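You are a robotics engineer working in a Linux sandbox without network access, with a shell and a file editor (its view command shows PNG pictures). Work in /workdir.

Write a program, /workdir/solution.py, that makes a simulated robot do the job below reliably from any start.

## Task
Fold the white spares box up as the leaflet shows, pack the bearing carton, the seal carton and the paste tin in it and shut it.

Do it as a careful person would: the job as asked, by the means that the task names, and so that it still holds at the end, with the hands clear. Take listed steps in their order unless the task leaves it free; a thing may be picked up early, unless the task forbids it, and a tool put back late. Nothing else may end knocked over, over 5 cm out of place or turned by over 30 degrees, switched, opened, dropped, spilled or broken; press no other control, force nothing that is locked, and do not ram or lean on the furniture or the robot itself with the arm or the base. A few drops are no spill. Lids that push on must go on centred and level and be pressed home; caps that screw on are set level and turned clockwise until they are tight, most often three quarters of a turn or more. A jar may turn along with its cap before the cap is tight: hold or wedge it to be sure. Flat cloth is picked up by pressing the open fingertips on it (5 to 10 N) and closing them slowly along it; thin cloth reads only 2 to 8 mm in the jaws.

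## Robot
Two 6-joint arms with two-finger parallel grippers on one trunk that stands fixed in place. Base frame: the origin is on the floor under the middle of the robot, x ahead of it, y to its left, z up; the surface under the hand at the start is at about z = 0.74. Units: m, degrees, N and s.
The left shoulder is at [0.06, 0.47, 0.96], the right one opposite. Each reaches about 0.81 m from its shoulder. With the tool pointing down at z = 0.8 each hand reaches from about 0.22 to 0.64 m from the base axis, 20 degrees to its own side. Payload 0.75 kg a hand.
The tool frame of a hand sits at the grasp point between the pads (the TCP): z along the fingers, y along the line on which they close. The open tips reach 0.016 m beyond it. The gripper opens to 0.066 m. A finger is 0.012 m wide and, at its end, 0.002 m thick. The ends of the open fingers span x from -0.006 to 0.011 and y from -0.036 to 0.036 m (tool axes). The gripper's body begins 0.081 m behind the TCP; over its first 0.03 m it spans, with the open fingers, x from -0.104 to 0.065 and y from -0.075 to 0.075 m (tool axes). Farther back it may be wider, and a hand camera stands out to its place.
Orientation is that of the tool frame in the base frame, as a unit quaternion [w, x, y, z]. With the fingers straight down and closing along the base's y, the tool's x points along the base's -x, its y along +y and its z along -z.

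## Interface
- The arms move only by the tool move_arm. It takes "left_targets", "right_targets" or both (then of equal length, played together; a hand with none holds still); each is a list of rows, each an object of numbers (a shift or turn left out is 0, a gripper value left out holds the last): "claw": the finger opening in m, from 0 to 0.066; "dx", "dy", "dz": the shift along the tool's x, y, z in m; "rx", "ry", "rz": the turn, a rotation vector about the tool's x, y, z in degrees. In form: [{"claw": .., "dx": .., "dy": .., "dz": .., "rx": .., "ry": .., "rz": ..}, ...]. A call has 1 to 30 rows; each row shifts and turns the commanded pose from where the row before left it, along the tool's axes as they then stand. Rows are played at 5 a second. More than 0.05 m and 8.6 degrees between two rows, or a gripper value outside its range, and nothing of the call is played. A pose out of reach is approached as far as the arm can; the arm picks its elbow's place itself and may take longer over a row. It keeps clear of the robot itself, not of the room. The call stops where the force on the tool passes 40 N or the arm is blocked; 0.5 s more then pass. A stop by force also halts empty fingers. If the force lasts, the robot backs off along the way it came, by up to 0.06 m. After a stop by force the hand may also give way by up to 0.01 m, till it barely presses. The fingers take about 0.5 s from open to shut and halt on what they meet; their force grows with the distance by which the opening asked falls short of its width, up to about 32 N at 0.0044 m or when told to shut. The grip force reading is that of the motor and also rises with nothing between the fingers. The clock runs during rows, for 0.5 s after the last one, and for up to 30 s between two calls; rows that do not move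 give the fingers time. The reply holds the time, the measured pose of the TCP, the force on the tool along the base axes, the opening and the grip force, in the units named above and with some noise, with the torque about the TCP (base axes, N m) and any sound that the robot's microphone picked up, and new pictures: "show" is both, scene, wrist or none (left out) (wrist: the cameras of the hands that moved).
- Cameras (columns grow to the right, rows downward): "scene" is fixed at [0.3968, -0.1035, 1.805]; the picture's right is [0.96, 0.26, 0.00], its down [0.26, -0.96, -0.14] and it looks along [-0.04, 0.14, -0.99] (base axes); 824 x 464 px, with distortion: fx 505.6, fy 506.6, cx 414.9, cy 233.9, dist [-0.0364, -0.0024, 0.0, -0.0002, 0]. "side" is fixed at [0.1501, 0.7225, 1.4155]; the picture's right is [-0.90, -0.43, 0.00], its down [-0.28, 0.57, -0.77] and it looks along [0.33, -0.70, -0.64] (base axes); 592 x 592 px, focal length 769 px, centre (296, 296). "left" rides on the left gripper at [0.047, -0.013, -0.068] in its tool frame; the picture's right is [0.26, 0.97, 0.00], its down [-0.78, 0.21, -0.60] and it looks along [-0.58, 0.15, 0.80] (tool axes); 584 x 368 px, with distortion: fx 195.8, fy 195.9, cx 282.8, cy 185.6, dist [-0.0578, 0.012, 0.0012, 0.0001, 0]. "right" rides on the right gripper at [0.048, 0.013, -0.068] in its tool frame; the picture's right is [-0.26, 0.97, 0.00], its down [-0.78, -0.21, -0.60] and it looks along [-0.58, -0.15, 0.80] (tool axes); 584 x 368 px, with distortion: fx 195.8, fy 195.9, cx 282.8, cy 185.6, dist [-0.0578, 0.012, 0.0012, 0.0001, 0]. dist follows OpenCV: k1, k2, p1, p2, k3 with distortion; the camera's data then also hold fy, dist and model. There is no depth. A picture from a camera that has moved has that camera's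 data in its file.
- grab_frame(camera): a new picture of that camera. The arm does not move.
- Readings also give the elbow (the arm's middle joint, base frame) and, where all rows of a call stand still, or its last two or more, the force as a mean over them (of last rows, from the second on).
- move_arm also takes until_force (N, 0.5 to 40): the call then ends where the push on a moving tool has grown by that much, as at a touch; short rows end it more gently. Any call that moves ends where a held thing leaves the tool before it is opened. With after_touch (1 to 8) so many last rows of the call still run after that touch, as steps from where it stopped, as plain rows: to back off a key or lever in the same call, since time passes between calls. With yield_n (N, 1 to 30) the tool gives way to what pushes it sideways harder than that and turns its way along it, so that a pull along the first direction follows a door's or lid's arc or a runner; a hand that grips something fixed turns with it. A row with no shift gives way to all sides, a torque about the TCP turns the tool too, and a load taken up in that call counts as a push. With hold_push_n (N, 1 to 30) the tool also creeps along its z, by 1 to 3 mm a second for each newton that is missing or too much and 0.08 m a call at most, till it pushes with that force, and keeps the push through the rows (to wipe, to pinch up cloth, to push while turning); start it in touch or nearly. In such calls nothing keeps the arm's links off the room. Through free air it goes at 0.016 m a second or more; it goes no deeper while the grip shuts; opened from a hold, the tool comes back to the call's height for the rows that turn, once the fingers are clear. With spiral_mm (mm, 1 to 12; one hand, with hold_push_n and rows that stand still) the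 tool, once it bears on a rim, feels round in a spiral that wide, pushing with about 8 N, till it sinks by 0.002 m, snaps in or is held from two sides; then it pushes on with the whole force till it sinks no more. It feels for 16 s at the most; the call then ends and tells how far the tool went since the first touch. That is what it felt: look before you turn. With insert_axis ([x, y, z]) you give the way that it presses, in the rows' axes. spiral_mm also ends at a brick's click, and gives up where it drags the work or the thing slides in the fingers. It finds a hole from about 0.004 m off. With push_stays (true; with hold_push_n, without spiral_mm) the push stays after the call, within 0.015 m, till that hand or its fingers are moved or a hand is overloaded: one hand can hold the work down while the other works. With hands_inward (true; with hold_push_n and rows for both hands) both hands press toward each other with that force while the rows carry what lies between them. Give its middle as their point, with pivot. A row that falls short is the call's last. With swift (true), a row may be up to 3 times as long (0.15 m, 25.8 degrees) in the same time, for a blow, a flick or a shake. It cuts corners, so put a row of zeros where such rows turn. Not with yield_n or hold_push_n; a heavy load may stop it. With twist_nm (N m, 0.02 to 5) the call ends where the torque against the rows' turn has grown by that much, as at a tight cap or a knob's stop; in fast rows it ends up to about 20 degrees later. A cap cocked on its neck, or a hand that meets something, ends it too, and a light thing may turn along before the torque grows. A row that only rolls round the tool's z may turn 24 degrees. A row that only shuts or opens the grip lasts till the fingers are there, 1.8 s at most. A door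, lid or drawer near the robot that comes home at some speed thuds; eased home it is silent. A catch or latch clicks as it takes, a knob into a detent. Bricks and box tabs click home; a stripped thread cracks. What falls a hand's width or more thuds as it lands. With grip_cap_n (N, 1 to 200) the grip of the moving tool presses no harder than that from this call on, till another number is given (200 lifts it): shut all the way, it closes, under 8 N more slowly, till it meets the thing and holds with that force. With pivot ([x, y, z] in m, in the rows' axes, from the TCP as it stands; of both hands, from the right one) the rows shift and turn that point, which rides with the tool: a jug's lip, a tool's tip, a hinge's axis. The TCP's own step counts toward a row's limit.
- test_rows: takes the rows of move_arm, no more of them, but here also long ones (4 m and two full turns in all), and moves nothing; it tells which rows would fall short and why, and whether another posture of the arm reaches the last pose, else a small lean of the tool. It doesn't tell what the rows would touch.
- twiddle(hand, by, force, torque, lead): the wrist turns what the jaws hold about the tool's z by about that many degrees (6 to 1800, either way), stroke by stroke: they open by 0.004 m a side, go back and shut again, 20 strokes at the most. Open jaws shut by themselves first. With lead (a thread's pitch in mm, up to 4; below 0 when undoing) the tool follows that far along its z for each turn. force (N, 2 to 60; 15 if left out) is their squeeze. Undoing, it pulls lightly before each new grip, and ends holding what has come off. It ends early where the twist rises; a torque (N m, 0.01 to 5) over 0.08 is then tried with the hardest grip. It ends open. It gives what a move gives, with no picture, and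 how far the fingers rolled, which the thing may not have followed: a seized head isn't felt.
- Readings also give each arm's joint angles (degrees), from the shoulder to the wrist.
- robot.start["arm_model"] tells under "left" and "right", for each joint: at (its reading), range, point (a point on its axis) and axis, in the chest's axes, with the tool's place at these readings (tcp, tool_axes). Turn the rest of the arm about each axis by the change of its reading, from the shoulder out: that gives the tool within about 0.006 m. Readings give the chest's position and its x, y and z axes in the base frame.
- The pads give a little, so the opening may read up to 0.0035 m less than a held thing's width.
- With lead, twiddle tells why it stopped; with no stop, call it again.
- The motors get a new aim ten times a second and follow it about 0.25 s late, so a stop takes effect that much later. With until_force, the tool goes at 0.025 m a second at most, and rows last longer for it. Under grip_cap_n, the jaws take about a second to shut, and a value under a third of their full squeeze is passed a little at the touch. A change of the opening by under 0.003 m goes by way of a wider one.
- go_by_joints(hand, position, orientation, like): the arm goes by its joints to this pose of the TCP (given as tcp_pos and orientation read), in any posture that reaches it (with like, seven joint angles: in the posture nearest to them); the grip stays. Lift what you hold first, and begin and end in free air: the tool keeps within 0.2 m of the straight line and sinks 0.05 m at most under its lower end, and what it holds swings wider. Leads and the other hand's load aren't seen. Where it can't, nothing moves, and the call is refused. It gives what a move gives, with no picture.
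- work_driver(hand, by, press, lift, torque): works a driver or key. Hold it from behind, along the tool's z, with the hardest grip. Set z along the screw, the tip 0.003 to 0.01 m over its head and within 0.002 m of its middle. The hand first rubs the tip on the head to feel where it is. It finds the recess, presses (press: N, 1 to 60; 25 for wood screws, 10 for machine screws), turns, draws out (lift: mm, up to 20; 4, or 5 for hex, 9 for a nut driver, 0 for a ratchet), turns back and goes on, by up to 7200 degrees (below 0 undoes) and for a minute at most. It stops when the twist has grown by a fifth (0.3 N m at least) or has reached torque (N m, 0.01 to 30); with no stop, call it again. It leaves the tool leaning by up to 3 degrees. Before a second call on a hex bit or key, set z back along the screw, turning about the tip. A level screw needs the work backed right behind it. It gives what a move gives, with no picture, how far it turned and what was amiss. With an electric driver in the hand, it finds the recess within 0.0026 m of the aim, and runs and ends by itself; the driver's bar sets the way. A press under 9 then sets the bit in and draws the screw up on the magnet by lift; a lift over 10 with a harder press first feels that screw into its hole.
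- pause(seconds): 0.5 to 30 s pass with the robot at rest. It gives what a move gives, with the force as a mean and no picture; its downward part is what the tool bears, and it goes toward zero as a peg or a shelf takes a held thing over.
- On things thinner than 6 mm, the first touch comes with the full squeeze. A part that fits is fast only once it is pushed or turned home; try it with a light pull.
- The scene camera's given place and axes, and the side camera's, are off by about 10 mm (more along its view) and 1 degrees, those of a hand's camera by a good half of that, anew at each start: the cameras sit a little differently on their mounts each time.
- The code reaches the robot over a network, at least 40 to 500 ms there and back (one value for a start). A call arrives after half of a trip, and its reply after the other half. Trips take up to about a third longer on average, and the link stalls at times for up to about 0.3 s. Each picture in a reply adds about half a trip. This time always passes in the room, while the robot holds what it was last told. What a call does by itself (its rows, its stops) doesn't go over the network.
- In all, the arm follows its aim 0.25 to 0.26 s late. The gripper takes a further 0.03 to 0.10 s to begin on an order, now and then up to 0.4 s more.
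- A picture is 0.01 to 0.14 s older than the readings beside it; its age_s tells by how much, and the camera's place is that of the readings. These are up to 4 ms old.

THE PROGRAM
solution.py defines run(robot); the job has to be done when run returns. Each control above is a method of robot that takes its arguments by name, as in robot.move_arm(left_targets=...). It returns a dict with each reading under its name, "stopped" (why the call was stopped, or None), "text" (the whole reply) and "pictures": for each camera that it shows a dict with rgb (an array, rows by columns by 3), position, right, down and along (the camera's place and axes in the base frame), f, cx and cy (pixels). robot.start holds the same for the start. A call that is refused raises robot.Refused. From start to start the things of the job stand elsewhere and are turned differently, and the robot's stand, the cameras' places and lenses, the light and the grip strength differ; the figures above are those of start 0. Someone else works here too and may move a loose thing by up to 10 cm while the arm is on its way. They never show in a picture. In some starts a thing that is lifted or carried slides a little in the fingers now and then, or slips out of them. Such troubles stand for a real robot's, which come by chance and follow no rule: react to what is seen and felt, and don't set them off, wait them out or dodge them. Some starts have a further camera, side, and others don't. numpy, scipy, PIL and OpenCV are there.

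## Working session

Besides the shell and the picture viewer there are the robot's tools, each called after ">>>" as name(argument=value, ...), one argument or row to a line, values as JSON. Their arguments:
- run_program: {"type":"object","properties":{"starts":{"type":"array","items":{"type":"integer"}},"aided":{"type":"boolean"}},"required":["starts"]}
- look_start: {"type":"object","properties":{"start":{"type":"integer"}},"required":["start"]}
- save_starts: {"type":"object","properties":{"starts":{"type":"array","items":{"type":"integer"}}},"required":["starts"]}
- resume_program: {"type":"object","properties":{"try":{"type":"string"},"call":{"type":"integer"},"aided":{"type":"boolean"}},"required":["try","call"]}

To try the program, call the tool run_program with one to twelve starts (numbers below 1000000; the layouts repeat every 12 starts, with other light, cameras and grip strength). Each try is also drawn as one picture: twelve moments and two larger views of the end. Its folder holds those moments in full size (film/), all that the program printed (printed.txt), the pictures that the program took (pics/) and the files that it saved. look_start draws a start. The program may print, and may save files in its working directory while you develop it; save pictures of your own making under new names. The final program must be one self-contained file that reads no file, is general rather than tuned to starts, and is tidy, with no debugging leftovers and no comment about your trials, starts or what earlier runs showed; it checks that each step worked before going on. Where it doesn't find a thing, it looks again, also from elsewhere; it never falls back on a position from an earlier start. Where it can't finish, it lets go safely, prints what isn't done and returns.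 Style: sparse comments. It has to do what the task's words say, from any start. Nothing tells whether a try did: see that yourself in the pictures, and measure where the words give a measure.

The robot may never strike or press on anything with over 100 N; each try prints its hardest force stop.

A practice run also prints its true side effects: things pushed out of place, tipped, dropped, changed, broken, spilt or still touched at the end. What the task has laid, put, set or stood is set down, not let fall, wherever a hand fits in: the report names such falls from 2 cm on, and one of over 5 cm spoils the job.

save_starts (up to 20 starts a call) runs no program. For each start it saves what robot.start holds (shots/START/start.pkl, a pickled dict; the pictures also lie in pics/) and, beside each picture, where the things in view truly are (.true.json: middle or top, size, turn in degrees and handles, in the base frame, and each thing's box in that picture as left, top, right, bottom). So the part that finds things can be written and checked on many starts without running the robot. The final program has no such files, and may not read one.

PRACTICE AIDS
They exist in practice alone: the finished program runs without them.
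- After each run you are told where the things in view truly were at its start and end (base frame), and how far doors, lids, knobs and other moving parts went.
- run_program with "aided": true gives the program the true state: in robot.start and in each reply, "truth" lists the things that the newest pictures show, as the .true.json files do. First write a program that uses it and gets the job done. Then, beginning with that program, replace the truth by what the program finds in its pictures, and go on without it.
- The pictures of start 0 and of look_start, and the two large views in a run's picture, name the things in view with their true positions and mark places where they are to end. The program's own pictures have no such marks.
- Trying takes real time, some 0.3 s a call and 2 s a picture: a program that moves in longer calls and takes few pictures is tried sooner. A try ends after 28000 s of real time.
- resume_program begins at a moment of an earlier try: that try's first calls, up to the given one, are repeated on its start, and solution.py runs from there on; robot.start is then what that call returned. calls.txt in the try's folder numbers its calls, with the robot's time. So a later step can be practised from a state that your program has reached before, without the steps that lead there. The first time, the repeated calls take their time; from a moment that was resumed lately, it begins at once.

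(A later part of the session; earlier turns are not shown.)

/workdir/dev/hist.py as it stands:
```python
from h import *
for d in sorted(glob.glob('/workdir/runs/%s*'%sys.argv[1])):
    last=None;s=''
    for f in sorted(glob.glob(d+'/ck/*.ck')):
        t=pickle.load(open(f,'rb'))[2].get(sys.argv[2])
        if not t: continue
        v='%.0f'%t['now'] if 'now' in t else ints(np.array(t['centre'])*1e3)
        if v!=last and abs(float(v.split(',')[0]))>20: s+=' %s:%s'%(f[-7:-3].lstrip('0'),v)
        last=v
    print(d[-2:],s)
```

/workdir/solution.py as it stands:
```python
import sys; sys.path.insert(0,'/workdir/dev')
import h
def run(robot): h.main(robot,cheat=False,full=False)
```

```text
truly, at the end (base frame, m): white spares box middle [0.416, -0.014, 0.741], turned -177.0 degrees; bearing carton middle [0.442, 0.012, 0.752], turned 93.0 degrees; white spares box inside top [0.416, -0.016, 0.743], turned -177.0 degrees; seal carton middle [0.374, 0.001, 0.752], turned -177.0 degrees; paste tin middle [0.417, -0.048, 0.752], turned -35.0 degrees; push cap middle [0.4, -0.505, 0.746], turned -90.0 degrees; bumper roller middle [0.355, -0.58, 0.749], turned -90.0 degrees; axle nut middle [0.445, -0.565, 0.747], turned -90.0 degrees; push cap middle [0.49, -0.505, 0.746], turned -90.0 degrees; axle spacer middle [0.355, -0.655, 0.744], turned -90.0 degrees; sealed bearing middle [0.445, -0.64, 0.744], turned -90.0 degrees; drive wheel middle [0.56, -0.6, 0.761], turned -90.0 degrees; small idler gear middle [0.365, -0.745, 0.746], turned -90.0 degrees; white spares box right back ear middle [0.361, -0.095, 0.767], turned to 89.6 degrees (shut 90.0, open 0.0); white spares box back wall middle [0.42, -0.095, 0.767], turned to 90.0 degrees (shut 90.0, open 0.0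)
truly, parts that move: white spares box right side turns from 90 (shut) to 0 (open) degrees: 0 at the start, 0 to 161.4 on the way, 89.5 at the end; white spares box right back ear turns from 90 (shut) to 0 (open) degrees: 0 at the start, -78.8 to 165.8 on the way, 89.6 at the end; white spares box right front ear turns from 90 (shut) to 0 (open) degrees: -0 at the start, -78.8 to 166 on the way, 89.6 at the end; white spares box back wall turns from 90 (shut) to 0 (open) degrees: -0 at the start, -1.3 to 90.5 on the way, 90 at the end; white spares box front wall turns from 90 (shut) to 0 (open) degrees: -0 at the start, -3.4 to 90.6 on the way, 89.4 at the end; white spares box right lid wing turns from 90 (shut) to 0 (open) degrees: 0 at the start, 0 to 168.9 on the way, 96.6 at the end; white spares box wall top turns from 90 (shut) to 0 (open) degrees: -0 at the start, -0.4 to 92.6 on the way, 91.5 at the end; white spares box inner wall turns from 90 (shut) to 0 (open) degrees: -0 at the start, -0 to 110.5 on the way, 87.7 at the end
DONE n=1110 t=2049 real=1730 cpu=56 Sn90 Sf90 Efn90 Eff90 Ebn90 Ebf90 F89 T92 I88 B90 L92 Wn97 Wf92 K88

start 174: the program ran to its end; ended at 1952 s after 1023 calls; force stops 1, the hardest at 40 N; side effects: none; picture: runs/060_start174/film.png
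truly, at the start (base frame, m): white spares box middle [0.383, -0.05, 0.741], turned -168.0 degrees; bearing carton middle [0.432, 0.352, 0.749], turned 94.0 degrees; white spares box inside top [0.383, -0.052, 0.743], turned -168.0 degrees; seal carton middle [0.556, 0.231, 0.749], turned -24.0 degrees; paste tin middle [0.382, 0.265, 0.749], turned -14.0 degrees; white spares box right side middle [0.273, -0.074, 0.741], turned to 0.0 degrees (shut 90.0, open 0.0); white spares box right front ear middle [0.25, 0.031, 0.741], turned to -0.0 degrees (shut 90.0, open 0.0); white spares box front wall middle [0.36, 0.055, 0.741], turned to -0.0 degrees (shut 90.0, open 0.0); white spares box wall top middle [0.354, 0.083, 0.741], turned to -0.0 degrees (shut 90.0, open 0.0); white spares box inner wall middle [0.348, 0.111, 0.741], turned to -0.0 degrees (shut 90.0, open 0.0); white spares box right back ear middle [0.296, -0.178, 0.741], turned to 0.0 degrees (shut 90.0, open 0.0); white spares box back wall middle [0.406, -0.155, 0.741], turned to -0.0 degrees (shut 90.0, open 0.0); white spares box left side middle [0.492, -0.026, 0.741], turned to 0.0 degrees (shut 90.0, open 0.0); white spares box left front ear middle [0.469, 0.079, 0.741], turned to -0.0 degrees (shut 90.0, open 0.0); white spares box left back ear middle [0.515, -0.13, 0.741], turned to 0.0 degrees (shut 90.0, open 0.0); white spares box right lid wing middle [0.329, -0.279, 0.741], turned to 0.0 degrees (shut 90.0, open 0.0)
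truly, at the end (base frame, m): white spares box middle [0.414, 0.004, 0.741], turned -178.0 degrees; white spares box inside top [0.414, 0.003, 0.743], turned -178.0 degrees; seal carton middle [0.368, 0.024, 0.752], turned 2.0 degrees; bumper roller middle [0.305, -0.63, 0.749], turned -90.0 degrees; push cap middle [0.35, -0.555, 0.746], turned -90.0 degrees; axle spacer middle [0.305, -0.705, 0.744], turned -90.0 degrees; axle nut middle [0.395, -0.615, 0.747], turned -90.0 degrees; push cap middle [0.44, -0.555, 0.746], turned -90.0 degrees; sealed bearing middle [0.395, -0.69, 0.744], turned -90.0 degrees; small idler gear middle [0.315, -0.795, 0.746], turned -90.0 degrees
truly, parts that move: white spares box right side turns from 90 (shut) to 0 (open) degrees: 0 at the start, 0 to 160.7 on the way, 89.5 at the end; white spares box right front ear turns from 90 (shut) to 0 (open) degrees: -0 at the start, -76.4 to 167 on the way, 89.6 at the end; white spares box front wall turns from 90 (shut) to 0 (open) degrees: -0 at the start, -4 to 90.6 on the way, 89.4 at the end; white spares box wall top turns from 90 (shut) to 0 (open) degrees: -0 at the start, -0.6 to 87.9 on the way, 86.4 at the end; white spares box inner wall turns from 90 (shut) to 0 (open) degrees: -0 at the start, -0.1 to 121.2 on the way, 92.8 at the end; white spares box right back ear turns from 90 (shut) to 0 (open) degrees: 0 at the start, -76.4 to 165.2 on the way, 89.6 at the end; white spares box back wall turns from 90 (shut) to 0 (open) degrees: -0 at the start, -1.4 to 90.5 on the way, 89.5 at the end; white spares box left side turns from 90 (shut) to 0 (open) degrees: 0 at the start, 0 to 161.9 on the way, 89.5 at the end
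DONE n=1023 t=1951 real=1689 cpu=58 Sn90 Sf90 Efn90 Eff90 Ebn90 Ebf90 F89 T86 I93 B90 L93 Wn90 Wf95 K87

start 175: the program ran to its end; ended at 1882 s after 960 calls; force stops 1, the hardest at 40 N; side effects: none; picture: runs/060_start175/film.png
truly, at the start (base frame, m): white spares box middle [0.36, -0.042, 0.741], turned -151.0 degrees; bearing carton middle [0.335, 0.283, 0.749], turned 103.0 degrees; white spares box inside top [0.361, -0.043, 0.743], turned -151.0 degrees; seal carton middle [0.437, 0.229, 0.749], turned -161.0 degrees; paste tin middle [0.528, 0.245, 0.749], turned 68.0 degrees; white spares box right side middle [0.262, -0.097, 0.741], turned to 0.0 degrees (shut 90.0, open 0.0); white spares box front wall middle [0.307, 0.052, 0.741], turned to -0.0 degrees (shut 90.0, open 0.0); white spares box back wall middle [0.412, -0.135, 0.741], turned to -0.0 degrees (shut 90.0, open 0.0); white spares box left side middle [0.457, 0.013, 0.741], turned to 0.0 degrees (shut 90.0, open 0.0); white spares box wall top middle [0.293, 0.077, 0.741], turned to -0.0 degrees (shut 90.0, open 0.0); white spares box right front ear middle [0.209, -0.003, 0.741], turned to -0.0 degrees (shut 90.0, open 0.0); white spares box right back ear middle [0.315, -0.19, 0.741], turned to 0.0 degrees (shut 90.0, open 0.0); white spares box left front ear middle [0.405, 0.107, 0.741], turned to -0.0 degrees (shut 90.0, open 0.0); white spares box inner wall middle [0.279, 0.102, 0.741], turned to -0.0 degrees (shut 90.0, open 0.0); white spares box left back ear middle [0.51, -0.08, 0.741], turned to 0.0 degrees (shut 90.0, open 0.0); white spares box lid middle [0.462, -0.224, 0.741], turned to 0.0 degrees (shut 90.0, open 0.0)
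truly, at the end (base frame, m): white spares box middle [0.41, 0.008, 0.741], turned -177.0 degrees; bearing carton middle [0.447, 0.036, 0.752], turned 3.0 degrees; white spares box inside top [0.41, 0.006, 0.743], turned -177.0 degrees; seal carton middle [0.365, 0.025, 0.752], turned -178.0 degrees; paste tin middle [0.41, -0.027, 0.752], turned -20.0 degrees; push cap middle [0.3, -0.555, 0.746], turned -90.0 degrees; push cap middle [0.39, -0.555, 0.746], turned -90.0 degrees; axle nut middle [0.345, -0.615, 0.747], turned -90.0 degrees; bumper roller middle [0.255, -0.63, 0.749], turned -90.0 degrees; drive wheel middle [0.46, -0.65, 0.761], turned -90.0 degrees; sealed bearing middle [0.345, -0.69, 0.744], turned -90.0 degrees; axle spacer middle [0.255, -0.705, 0.744], turned -90.0 degrees; white spares box wall top middle [0.406, 0.086, 0.793], turned to 87.9 degrees (shut 90.0, open 0.0); white spares box right front ear middle [0.348, 0.083, 0.767], turned to 89.6 degrees (shut 90.0, open 0.0); white spares box front wall middle [0.406, 0.09, 0.767], turned to 89.4 degrees (shut 90.0, open 0.0)
truly, parts that move: white spares box right side turns from 90 (shut) to 0 (open) degrees: 0 at the start, 0 to 161 on the way, 89.5 at the end; white spares box front wall turns from 90 (shut) to 0 (open) degrees: -0 at the start, -5.9 to 90.6 on the way, 89.4 at the end; white spares box back wall turns from 90 (shut) to 0 (open) degrees: -0 at the start, -1.3 to 90.5 on the way, 90.1 at the end; white spares box left side turns from 90 (shut) to 0 (open) degrees: 0 at the start, 0 to 161.5 on the way, 89.5 at the end; white spares box wall top turns from 90 (shut) to 0 (open) degrees: -0 at the start, -0.4 to 90.7 on the way, 87.9 at the end; white spares box right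 front ear turns from 90 (shut) to 0 (open) degrees: -0 at the start, -77.5 to 165.9 on the way, 89.6 at the end; white spares box right back ear turns from 90 (shut) to 0 (open) degrees: 0 at the start, -77.4 to 165.3 on the way, 89.6 at the end; white spares box left front ear turns from 90 (shut) to 0 (open) degrees: -0 at the start, -78.9 to 163.9 on the way, 89.6 at the end
DONE n=960 t=1881 real=1554 cpu=50 Sn90 Sf90 Efn90 Eff90 Ebn90 Ebf90 F89 T88 I91 B90 L92 Wn90 Wf95 K88
```

```bash
cd /workdir; for n in 'paste tin' 'bearing carton'; do dev/py dev/hist.py 060_start174 "$n"; done; dev/py dev/hist.py 060 leaflet | cut -c1-150; for d in runs/060_*; do grep -B1 -A2 "^   \[.*passed its limit" $d/log.txt | grep -v "^$\|^--" | sed 's/: the force on the tool passed its limit at 40 N//;s/(the readings.*//;s/TROUBLE.*0.00 ;//' | cut -c1-230 | sed "s/^/${d: -3} /"; done
```

```text
74  96:382,265,749 835:415,-40,752 864:416,-40,752 918:416,-39,752 964:417,-35,752 1023:415,-30,752
74  96:432,352,749 893:454,20,752 918:454,22,752 964:453,27,752 1023:452,33,752
67  60:644,-479,873
68  96:741,-57,873
69  96:804,-94,873
70  96:782,5,873
71  96:783,44,873
74  96:754,-115,873
75  94:741,59,873
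76  58:504,-549,873 879:505,-550,873 900:506,-551,873
79  60:644,-479,873
88  58:504,-549,873 801:507,-552,873
91  60:644,-479,873
00  58:504,-549,873 807:506,-550,873 828:508,-552,873 849:510,-554,873
168 229 side- L 162: 
168    [240] stopped in row 29 (left hand) 
168 240  => 424,-31,2 Sn78 0.75/77   !!TRUE 0,0,0 Efn-14 Ebn-14 (ck 253) 
168 603 wing+ R 10,-10,-1 44 40,7,172: 90 o51 e-2,-1,0 F23 | 90 o51 e-1,-1,0 F21 | 96 o50 e-1,-1,0 F21 | 106 o47 e-1,0,0 F20 | 120 o40 e-2,0,-1 F21 | 172 o6 e3,0,2 F23 | 
168    [616] stopped in row 2 (right hand) 
168 617  => 376,-16,-5 Wf99 0.75/60 (ck 625) 
169 137 side- R 162: 
169    [148] stopped in row 26 (left hand) 
169 148  => 512,-35,2 Sn76 0.85/128 (ck 161) 
174 553 wing+ R 10,-10,-1 44 40,7,172: 78 o52 e-1,1,0 F23 | 86 o52 e0,1,0 F22 | 97 o49 e-1,1,0 F21 | 103 o49 e0,1,0 F22 | 118 o41 e-1,1,0 F21 | 171 o6 e2,2,2 F24 | 
174    [566] stopped in row 2 (right hand) 
174 567  => 387,-32,-6 Wf97 0.80/65 (ck 575) 
175 548 wing+ R 10,-10,-1 44 40,7,172: 79 o52 e-1,0,0 F25 | 88 o51 e-1,0,0 F23 | 95 o51 e-1,0,0 F23 | 105 o48 e-1,0,0 F21 | 118 o41 e-2,0,0 F17 | 172 o6 e2,1,2 F23 | 
175    [561] stopped in row 2 (right hand) 
175 562  => 380,-31,-5 Wf99 0.74/67 (ck 570) 
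179 346 side- L 166: 
179    [358] stopped in row 16 (left hand) 
179 358  => 365,-161,-31 Sn87 0.68/136 (ck 370) 
188 778 wing- R -10,0,-1 39 33,7,172: 60 o57 e-3,0,0 F21 | 76 o50 e2,2,0 F25 | 83 o48 e2,2,0 F28 | 96 o43 e5,2,-1 F23 | 102 o41 e4,2,-1 F30 | 
188    [789] stopped in row 12 (right hand) 
188 790  
188    [791] stopped in row 1 (right hand) 
188 => 464,-117,-11 Wn91 0.71/74 (ck 801) 
188 801 slide R 425,-120,-10:  o2 e0,0,-2 F11 | => 424,-119,-10  0.74/117 (ck 816) 
188 816 wing- R -10,0,1 44 26,9,172: 89 o52 e-2,0,0 F21 | 89 o51 e1,1,0 F25 | 89 o51 e1,1,-1 F26 | 91 o50 e2,1,-1 F26 | 99 o47 e5,2,-1 F23 | 168 o12 e2,3,1 F33 | 
188    [829] stopped in row 2 (right hand) 
188 830  => 443,-119,-7 Wn99 0.74/78 (ck 838) 
191 T80 I100 b-2,3,-1 o0 e-1,0,-2 F31 | 
191    [680] stopped in row 3 (right hand) 
191 680  => 383,-156,-29 Sf90 Efn90 F90 T88 I91 0.73/20 (ck 692) 
```

```bash
cd /workdir && sed -n 610,618p runs/060_start168/calls.txt | tr '\n' ';'; echo; sed -n 560,568p runs/060_start174/calls.txt | tr '\n' ';'; echo; sed -n 823,831p runs/060_start188/calls.txt | tr '\n' ';'; echo; dev/a -r 060 | grep -v "passed its limit\|left the tool\|^$\|side. [LR] 16.*TRUE\|lid R 0" | cut -c1-170 | sed 's#/workdir/runs/060_##'
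```

```text
610 1168.2 s move_arm;611 1169.8 s move_arm;612 1171.4 s move_arm;613 1173.6 s move_arm;614 1176.4 s move_arm;615 1177.4 s move_arm;616 1178.4 s move_arm;617 1179.2 s go_by_joints;618 1182.4 s move_arm;
560 1087.6 s move_arm;561 1089.8 s move_arm;562 1091.4 s move_arm;563 1093.5 s move_arm;564 1097.1 s move_arm;565 1098.1 s move_arm;566 1099.0 s move_arm;567 1099.9 s go_by_joints;568 1103.1 s move_arm;
823 1854.8 s move_arm;824 1856.3 s move_arm;825 1858.1 s move_arm;826 1860.3 s move_arm;827 1863.9 s move_arm;828 1865.2 s move_arm;829 1866.6 s move_arm;830 1867.8 s go_by_joints;831 1871.0 s move_arm;
== start167
 [215] right hand out of reach, approached as far as the arm can: row 6 (row 6: the arm would meet the robot's body; short by 0.011 m and 0.0 degrees)
 [216] right hand out of reach, approached as far as the arm can: row 1 (row 1: the arm would meet the robot's body; short by 0.01 m and 0.0 degrees)
 [218] right hand out of reach, approached as far as the arm can: row 2 (row 2: the arm would meet the robot's body; short by 0.02 m and 1.0 degrees)
 [541] right hand out of reach, approached as far as the arm can: row 8 (row 8: the arm would meet the robot's body; short by 0.008 m and 0.0 degrees)
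 [542] right hand out of reach, approached as far as the arm can: row 1 (row 1: the arm would meet the robot's body; short by 0.005 m and 0.0 degrees)
564 back ear- R 0,0,1 169 => 384,-177,-25 0.69/32 !!TRUE -1,0,0 Sn89 #590 
== start168
424 back ear- R 0,0,1 169 => 379,-22,4 0.78/23 !!TRUE 0,0,0 Sn89 #449 
820 tuck R 0,0,-1 35 47,31,124 => 411,-2,1 K61 0.60/80 !!TRUE -1,2,0 K65 #840 => 411,-1,1 0.60/9 !!TRUE -1,3,0 #846 
868 paste tin 0.88 413,-38,0 err -1,0,0; => 411,-1,1 0.59/276 !!TRUE -1,3,0 #874 
896 seal carton 0.81 378,14,182 err 0,0,2; => 411,0,1 0.59/280 !!TRUE -1,4,0 K65 #902 
926 bearing carton 0.75 451,21,182 err 1,0,0; => 412,0,1 0.60/274 !!TRUE -1,4,0 K65 #932 
== start169
== start170
== start171
982 bearing carton 0.57 445,1,92 err -1,-2,0; => 416,-17,1 0.72/284 !!TRUE 0,3,0 #988 
== start174
186 side- R 30,0,1 8 33,55,42 => 418,-27,5 Sn14 0.79/49 !!TRUE 0,0,0 Ebf-44 #208 
## fold_ears t=408 => 417,-28,5 Eff-44 0.71/30 !!TRUE 0,0,-1 Ebf-44 #239 
239 slide R 372,-35,6 => 372,-34,6 0.70/89 !!TRUE 0,0,0 Ebf-43 #254 
254 front ear+ L -50,4,-1 169 => 370,-36,6 Eff90 0.70/30 !!TRUE 1,0,-1 Ebf-43 #278 => 369,-36,6 0.71/24 #284 
284 front ear- R 50,4,-1 169 => 369,-36,6 Efn89 0.71/30 !!TRUE 0,0,0 Ebf-43 #310 => 369,-36,6 Ebf-43 0.70/21 #316 
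829 paste tin 0.89 415,-34,0 err 0,0,0; => 415,4,1 Ebf88 0.69/262 !!TRUE 0,3,-1 #835 
858 seal carton 0.80 373,16,2 err 0,-2,0; => 415,4,1 0.69/256 !!TRUE 0,3,0 #864 
887 bearing carton 0.73 454,25,182 err 1,-2,0; => 415,5,1 0.68/258 !!TRUE 0,4,0 #893 
== start175
== start176
== start179
 [172] right hand out of reach, approached as far as the arm can: row 7 (row 7: the arm would meet the robot's body; short by 0.013 m and 0.0 degrees)
500 TROUBLE an ear is not in (no arm can get at the back ear-) 0.00 ; => 369,-162,-29 0.68/11 #506 
== start188
 [194] right hand out of reach, approached as far as the arm can: row 7 (row 7: the arm would meet the robot's body; short by 0.005 m and 0.0 degrees)
== start191
 [180] right hand out of reach, approached as far as the arm can: row 6 (row 6: the arm would meet the robot's body; short by 0.013 m and 0.0 degrees)
== start200
335 slide R 390,-160,-20 => 391,-161,-20 0.69/105 !!TRUE 0,-1,0 Efn-23 Ebn-26 #350 
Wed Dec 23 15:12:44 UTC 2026
```

```bash
cd /workdir && ls && ls src && wc -l src/*.py && cat dev/build.py
```

```text
dev
my
pics
runs
shots
solution.py
src
src_045
src_048
src_050
src_051
src_054
src_056
src_057
src_060
start0
a_geom.py
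b_arm.py
bb_box.py
c_see.py
cc_scene.py
cd_track.py
d_move.py
e_plan.py
ee_watch.py
f_fold.py
g_lid.py
h_pack.py
j_job.py
   105 src/a_geom.py
   164 src/b_arm.py
   102 src/bb_box.py
   246 src/c_see.py
   208 src/cc_scene.py
   216 src/cd_track.py
   130 src/d_move.py
   184 src/e_plan.py
    87 src/ee_watch.py
   293 src/f_fold.py
   122 src/g_lid.py
   191 src/h_pack.py
   292 src/j_job.py
  2340 total
"""build.py [out] : src -> one file"""
import glob,re,sys
s='\n\n\n'.join(open(f).read().strip('\n') for f in sorted(glob.glob('/workdir/src/*.py')))+'\n'
s=re.sub(r'^ *self\.trace\(.*\n','',s,flags=re.M)
compile(s,'s','exec');open(sys.argv[1] if sys.argv[1:] else '/workdir/solution.py','w').write(s);print(s.count('\n'),'lines',max(map(len,s.split('\n'))))
```

```bash
cd /workdir && cat src/a_geom.py src/b_arm.py src/bb_box.py
```

```text
"""Folds the spares box, packs the two cartons and the tin in it, and shuts it.

The flat blank is also the target on which arms and cameras are calibrated. Card springs back, so each crease
is bent well past its angle, measured in new pictures, and bent again until it stays.
"""
import re
from contextlib import suppress
from functools import cache, lru_cache
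from itertools import compress, product
from typing import NamedTuple

import cv2
import numpy as np
from scipy.ndimage import map_coordinates, maximum_filter1d
from scipy.optimize import least_squares
from scipy.spatial.distance import cdist
from scipy.spatial.transform import Rotation

inv, norm = np.linalg.inv, np.linalg.norm
MM = 1e-3
TABLE = 0.74
CARD = 0.0028


class Failed(Exception):
    pass


class Stopped(Failed):
    pass


class OutOfReach(Failed):
    pass


class Rehearsed(Exception):
    """Ends a step that is only being planned, just before its first move."""


# ---------------------------------------------------------------- geometry

def rot(axis, a):
    c, s = np.cos(a), np.sin(a)
    if axis == 'z':
        return np.array([[c, -s, 0], [s, c, 0], [0, 0, 1.]])
    if axis == 'y':
        return np.array([[c, 0, s], [0, 1., 0], [-s, 0, c]])
    return np.array([[1., 0, 0], [0, c, -s], [0, s, c]])


def turn(v):
    return cv2.Rodrigues(np.array(v, float))[0]


def turn_of(R):
    return Rotation.from_matrix(R).as_rotvec()


def pose(R=np.eye(3), p=(0, 0, 0)):
    T = np.eye(4)
    T[:3, :3], T[:3, 3] = R, p
    return T


def nudge(x):
    return pose(turn(x[:3]), x[3:6])


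def carry(T, points):
    return np.asarray(points) @ T[:3, :3].T + T[:3, 3]


def unit(v):
    return np.asarray(v, float) / norm(v, axis=-1, keepdims=True)


def heading(degrees):
    return np.array([np.cos(np.radians(degrees)), np.sin(np.radians(degrees))])


def wrap(a):
    return (a + np.pi) % (2 * np.pi) - np.pi


def blend(A, B, s):
    R = A[:3, :3] @ turn(s * turn_of(A[:3, :3].T @ B[:3, :3]))
    return pose(R, A[:3, 3] + s * (B[:3, 3] - A[:3, 3]))


def aim(azimuth, lean, roll):
    azimuth, lean, roll = np.radians([azimuth, lean, roll])
    return rot('z', azimuth) @ rot('y', np.pi - lean) @ rot('z', roll)


def axes(z, y):
    z = unit(z)
    x = unit(np.cross(y, z))
    return np.c_[x, np.cross(z, x), z]


def on_table(place):
    return pose(rot('z', place[2]), [place[0], place[1], TABLE])


# ---------------------------------------------------------------- arms

SIDE = {'left': 1, 'right': -1}
UPPER, CRANK, FORE, HAND = np.hypot(.3, .05955), np.arctan2(.05955, .3), .3, .19974
LOW = np.radians([-172, -100, 24, -172, -102, -172])
HIGH = np.radians([172, 68, 156, 172, 123, 172])
STIFFNESS = np.array([145, 265, 227, 70, 50, 10])
TIP = pose(p=[.0025, 0, .0155])
WIDE = 0.066


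def shoulder(hand):
    return np.array([.06, .47 * SIDE[hand], .96])


def forward(hand, q):
    A = rot('z', q[0])
    B = A @ rot('y', q[1] + q[2])
    R = B @ rot('z', q[3]) @ rot('y', q[4]) @ rot('z', q[5])
    upper = (A @ rot('y', q[1] + CRANK))[:, 2]
    return pose(R, shoulder(hand) + UPPER * upper + FORE * B[:, 2] + HAND * R[:, 2])


def inverse(hand, T):
    """Joint angles for one pose or a stack of poses."""
    x, y, z = np.moveaxis(T[..., :3, 3] - HAND * T[..., :3, 2] - shoulder(hand), -1, 0)
    bend = np.arccos(np.clip((x * x + y * y + z * z - UPPER ** 2 - FORE ** 2) / (2 * UPPER * FORE), -1, 1))
    q1, q3 = np.arctan2(y, x), bend + CRANK
    q2 = np.arctan2(np.hypot(x, y), z) - CRANK - np.arctan2(FORE * np.sin(bend), UPPER + FORE * np.cos(bend))
    c1, s1, c, s = (np.asarray(v)[..., None] for v in (np.cos(q1), np.sin(q1), np.cos(q2 + q3), np.sin(q2 + q3)))
    out, across = c1 * T[..., 0, :3] + s1 * T[..., 1, :3], c1 * T[..., 1, :3] - s1 * T[..., 0, :3]
    under, ahead = c * out - s * T[..., 2, :3], s * out + c * T[..., 2, :3]
    return np.stack([q1, q2, q3, np.arctan2(across[..., 2], under[..., 2]), np.arccos(np.clip(ahead[..., 2], -1, 1)),
                     np.arctan2(ahead[..., 1], -ahead[..., 0])], -1)


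def drag(q):
    """Middle and half width of the band by which each joint trails its command."""
    rising = .85 + 1.24 * np.sin(q[1] + CRANK) + .88 * np.sin(q[1] + q[2])
    plus = np.array([-.14, .22, .03, -.17, -.2, -.13])
    minus = np.array([.15, rising, .87, .17, .25, .17])
    return np.radians(plus + minus) / 2, np.radians(minus - plus) / 2


class Step(NamedTuple):
    """A pose of the fingertips, the opening asked for, and a force to exert at a spot of the hand."""
    pose: np.ndarray
    claw: float
    push: np.ndarray = np.zeros(3)
    spot: np.ndarray = np.zeros(3)

    def shifted(self, by):
        return self._replace(pose=pose(p=by) @ self.pose)

    def raised(self, by):
        return self.shifted([0, 0, by])

    def pressing(self, force):
        return self._replace(push=np.array([0, 0, -force]))

    def opened(self, claw):
        return self._replace(claw=claw)

    def toward(self, other, s):
        return Step(blend(self.pose, other.pose, s), other.claw, self.push + s * (other.push - self.push), other.spot)


class Arm:
    """One arm. Its poses are true poses of the point between the fingertips' ends."""

    def __init__(self, hand):
        self.hand = hand
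        self.errors = np.zeros(21)
        self.mount = None
        self.command = None
        self.way = np.zeros(6)
        self.trim = np.zeros(6)
        self.step = Step(np.eye(4), WIDE)
        self.claw = WIDE
        self.ready = self.at_rest = False

    def read(self, reply):
        q = np.radians(np.delete(reply[self.hand + '_joint angles'], 2))
        q[[0, 3, 5]] *= -SIDE[self.hand]
        miss = reply[self.hand + '_tcp_pos'] - forward(self.hand, q)[:3, 3]
        J = self.jacobian(q)
        self.q = q + J.T @ np.linalg.solve(J @ J.T + .003 * np.eye(3), miss)
        self.opening = reply[self.hand + '_opening']
        self.force = np.array(reply[self.hand + '_contact_force'])

    def jacobian(self, q, point=(0, 0, 0)):
        at = carry(forward(self.hand, q), point)
        return np.array([carry(forward(self.hand, q + d), point) - at for d in 1e-5 * np.eye(6)]).T / 1e-5

    def effort(self, q, step):
        """By how much the joints must be commanded beyond q to push as the step asks."""
        if not step.push.any():
            return np.zeros(6)
        return step.push @ self.jacobian(q, carry(TIP, step.spot)) / STIFFNESS

    def base(self, errors=None):
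        foot = shoulder(self.hand)
        return pose(p=foot) @ nudge((self.errors if errors is None else errors)[6:12]) @ pose(p=-foot)

    def true(self, q, errors=None):
        e = self.errors if errors is None else errors
        q = q + e[:6]
        q[2] += .011 * np.sin(q[1] + q[2])
        return self.base(e) @ forward(self.hand, q) @ TIP @ pose(p=e[12:15])

    def eye(self, errors=None):
        return self.mount @ nudge((self.errors if errors is None else errors)[15:])

    @property
    def tip(self):
        return self.true(self.q)

    def joints(self, T):
        read = inv(self.base()) @ T @ inv(TIP)
        for _ in range(4):
            q = inverse(self.hand, read) - self.errors[:6]
            read = forward(self.hand, q + self.errors[:6]) @ inv(self.true(q)) @ T
        return q

    def reaches(self, T):
        q = self.joints(T)
        return bool(np.all(q > LOW) and np.all(q < HIGH))

    def commands(self, steps):
        """Commanded poses that take the joints through the steps in spite of their friction."""
        at, out = self.joints(self.step.pose) if self.step.push.any() else self.q, []
        for step in steps:
            q = np.clip(self.joints(step.pose), LOW - .02, HIGH + .02)
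            change, effort = q - at, self.effort(q, step)
            way = np.sign(effort) if norm(step.push) > norm(self.step.push) + 4 else self.way
            moves = (np.abs(change) > np.radians(.4 if effort.any() else .12)) | (change * way > 0)
            way = np.where(moves, np.sign(change), way)
            self.trim = self.trim * (way == self.way) * np.exp(-np.abs(change) / .2)
            self.way, self.step, at = way, step, np.where(moves, q, at)
            middle, half = drag(q)
            if way[1] < 0 and step.push[2] < -.9 * norm(step.push):
                half[1] *= -.4
            out.append(forward(self.hand, q - middle + half * way + self.trim + effort))
        return out

    def make_up(self, share=1.):
        short = self.joints(self.step.pose) - self.q
        self.trim = np.clip(self.trim + share * short * ((short * self.way > 0) | (short * self.trim < 0)), -.016, .016)

    def row_to(self, T, claw):
        D = inv(self.command) @ T
        values = np.r_[D[:3, 3], np.degrees(turn_of(D[:3, :3]))]
        row = dict(zip(('dx', 'dy', 'dz', 'rx', 'ry', 'rz'), map(float, values.round(9))))
        self.command, claw = T, float(np.clip(claw, 0, WIDE))
        if abs(claw - self.claw) > .003:
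            row['claw'] = self.claw = claw
        return row


def steps_between(A, B, shift, degrees):
    angle = np.degrees(norm(turn_of(A[:3, :3].T @ B[:3, :3])))
    return max(1, int(np.ceil(max(norm(B[:3, 3] - A[:3, 3]) / shift, angle / degrees) - 1e-6)))


# ---------------------------------------------------------------- the box

# Box frame: origin under the middle of the floor, y toward the front wall, z up; figures in mm.
# Each panel: its parent, the middle of its crease, the way it points when flat, and its outline.
def mirrored(half):
    return half + [(-x, y) for x, y in half[::-1]]


def panel_table():
    panels = {
        'floor': (None, (0, 0), (0, 1), mirrored([(86.5, -81.5), (86.5, 81.5)])),
        'front': ('floor', (0, 81.5), (0, 1), mirrored([(86.5, 81.5), (86.5, 132.5)])),
        'top': ('front', (0, 132.5), (0, 1), mirrored([(83.3, 132.5), (83.3, 139)])),
        'inner': ('top', (0, 139), (0, 1), mirrored([(83.3, 139), (80.5, 187.3), (64, 187.3), (62, 190.3),
                                                     (32, 190.3), (30, 187.3)])),
        'back': ('floor', (0, -81.5), (0, -1), mirrored([(86.5, -133), (86.5, -81.5)])),
        'lid': ('back', (0, -133), (0, -1), mirrored([(82.7, -285.5), (82.7, -133)])),
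        'tuck': ('lid', (0, -285.5), (0, -1), mirrored([(65.4, -328), (77.2, -285.5)]))}
    for m, s in ((1, '+'), (-1, '-')):
        for name, parent, (x, y), (u, v), outline in (
                ('side', 'floor', (86.5, 0), (1, 0), [(86.5, -78.5), (137, -78.5), (137, 78.5), (86.5, 78.5)]),
                ('front ear', 'side' + s, (112, 78.5), (0, 1),
                 [(89.2, 78.5), (135, 78.5), (135, 117), (125, 137), (89.2, 137)]),
                ('back ear', 'side' + s, (112, -78.5), (0, -1),
                 [(89.2, -137), (125, -137), (135, -117), (135, -78.5), (89.2, -78.5)]),
                ('wing', 'lid', (82.7, -208), (1, 0), [(82.7, -278.5), (124.6, -262.2), (124.6, -185.5), (116.8, -170),
                                                       (106.2, -153.6), (94.7, -142.5), (82.7, -138.2)])):
            panels[name + s] = (parent, (m * x, y), (m * u, v), [(m * a, b) for a, b in outline[::m]])
    return panels


PANELS = panel_table()
UP = np.array([0, 0, 1.])


def family(name):
    return [name] + [n for child, (parent, *_) in PANELS.items() if parent == name for n in family(child)]


@cache
def crease(name):
    """Frame of a crease in the flat blank: x into the panel, y along the crease, z up."""
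    _, (x, y), (u, v), _ = PANELS[name]
    return pose(rot('z', np.arctan2(v, u)), [x * MM, y * MM, CARD / 2])


@lru_cache(200)
def creased(name, angle):
    return crease(name) @ pose(rot('y', -np.radians(angle))) @ inv(crease(name))


def folded(place, angles):
    """For each panel, the motion that takes it from the flat blank to where it is."""
    frames = {None: on_table(place)}
    for name, (parent, *_) in PANELS.items():
        frames[name] = frames[parent] @ creased(name, angles.get(name, 0))
    return frames


def slabs(place, angles, but=()):
    frames, out = folded(place, angles), []
    for name, (*_, outline) in PANELS.items():
        if name not in but:
            low, high = np.r_[np.min(outline, 0) * MM, 0], np.r_[np.max(outline, 0) * MM, CARD]
            out.append((frames[name] @ pose(p=(low + high) / 2), (high - low) / 2))
    return out


# ---------------------------------------------------------------- room for the hands

FINGER_BALLS = np.array([(0, 2, -5, 3), (0, 6, -16, 6), (0, 7, -30, 10), (-9, 11, -47, 11), (9, 11, -47, 11),
                         (-16, 13, -67, 13), (16, 13, -67, 13), (0, 14, -85, 16)]) * MM
BODY_BALLS = np.array([(x, y, -107, 13) for x in (-18, 13) for y in (-64, -32, 0, 32, 64)] + [
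    (50, -13, -97, 18), (50, 13, -97, 18), (-88, 0, -143, 33), (-55, 0, -135, 24),
    (0, 0, -145, 44), (0, 0, -180, 40), (0, 0, -215, 40)]) * MM
FINGERS = 2 * len(FINGER_BALLS)
RADII = np.r_[FINGER_BALLS[:, 3], FINGER_BALLS[:, 3], BODY_BALLS[:, 3], [.04] * 6]


def balls(arm, poses, claws):
    """Joint angles, and spheres that fill fingers, hand and forearm, for a stack of tip poses."""
    q = inverse(arm.hand, inv(arm.base()) @ poses @ inv(TIP))
    finger = FINGER_BALLS[:, :3] + np.asarray(claws)[..., None, None] * [0, .5, 0]
    body = np.broadcast_to(BODY_BALLS[:, :3], finger.shape[:-2] + (len(BODY_BALLS), 3))
    local = np.concatenate([finger, finger * [1, -1, 1], body], -2)
    centres = local @ np.swapaxes(poses[..., :3, :3], -1, -2) + poses[..., None, :3, 3]
    a, b = q[..., 0], q[..., 1] + CRANK
    elbow = shoulder(arm.hand) + UPPER * np.stack([np.cos(a) * np.sin(b), np.sin(a) * np.sin(b), np.cos(b)], -1)
    wrist, elbow = centres[..., -1:, :], carry(arm.base(), elbow)[..., None, :]
    forearm = wrist + np.linspace(.15, 1, 6)[:, None] * (elbow - wrist)
    return q - arm.errors[:6], np.concatenate([centres, forearm], -2)


def distance(points, blocks):
    columns = np.ascontiguousarray(points.reshape(-1, 3).T)
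    best = np.full(columns.shape[1], np.inf)
    for T, half in blocks:
        beyond = np.abs(T[:3, :3].T @ (columns - T[:3, 3:])) - half[:, None]
        best = np.minimum(best, norm(np.maximum(beyond, 0), axis=0) + np.minimum(beyond.max(0), 0))
    return best.reshape(points.shape[:-1])
```

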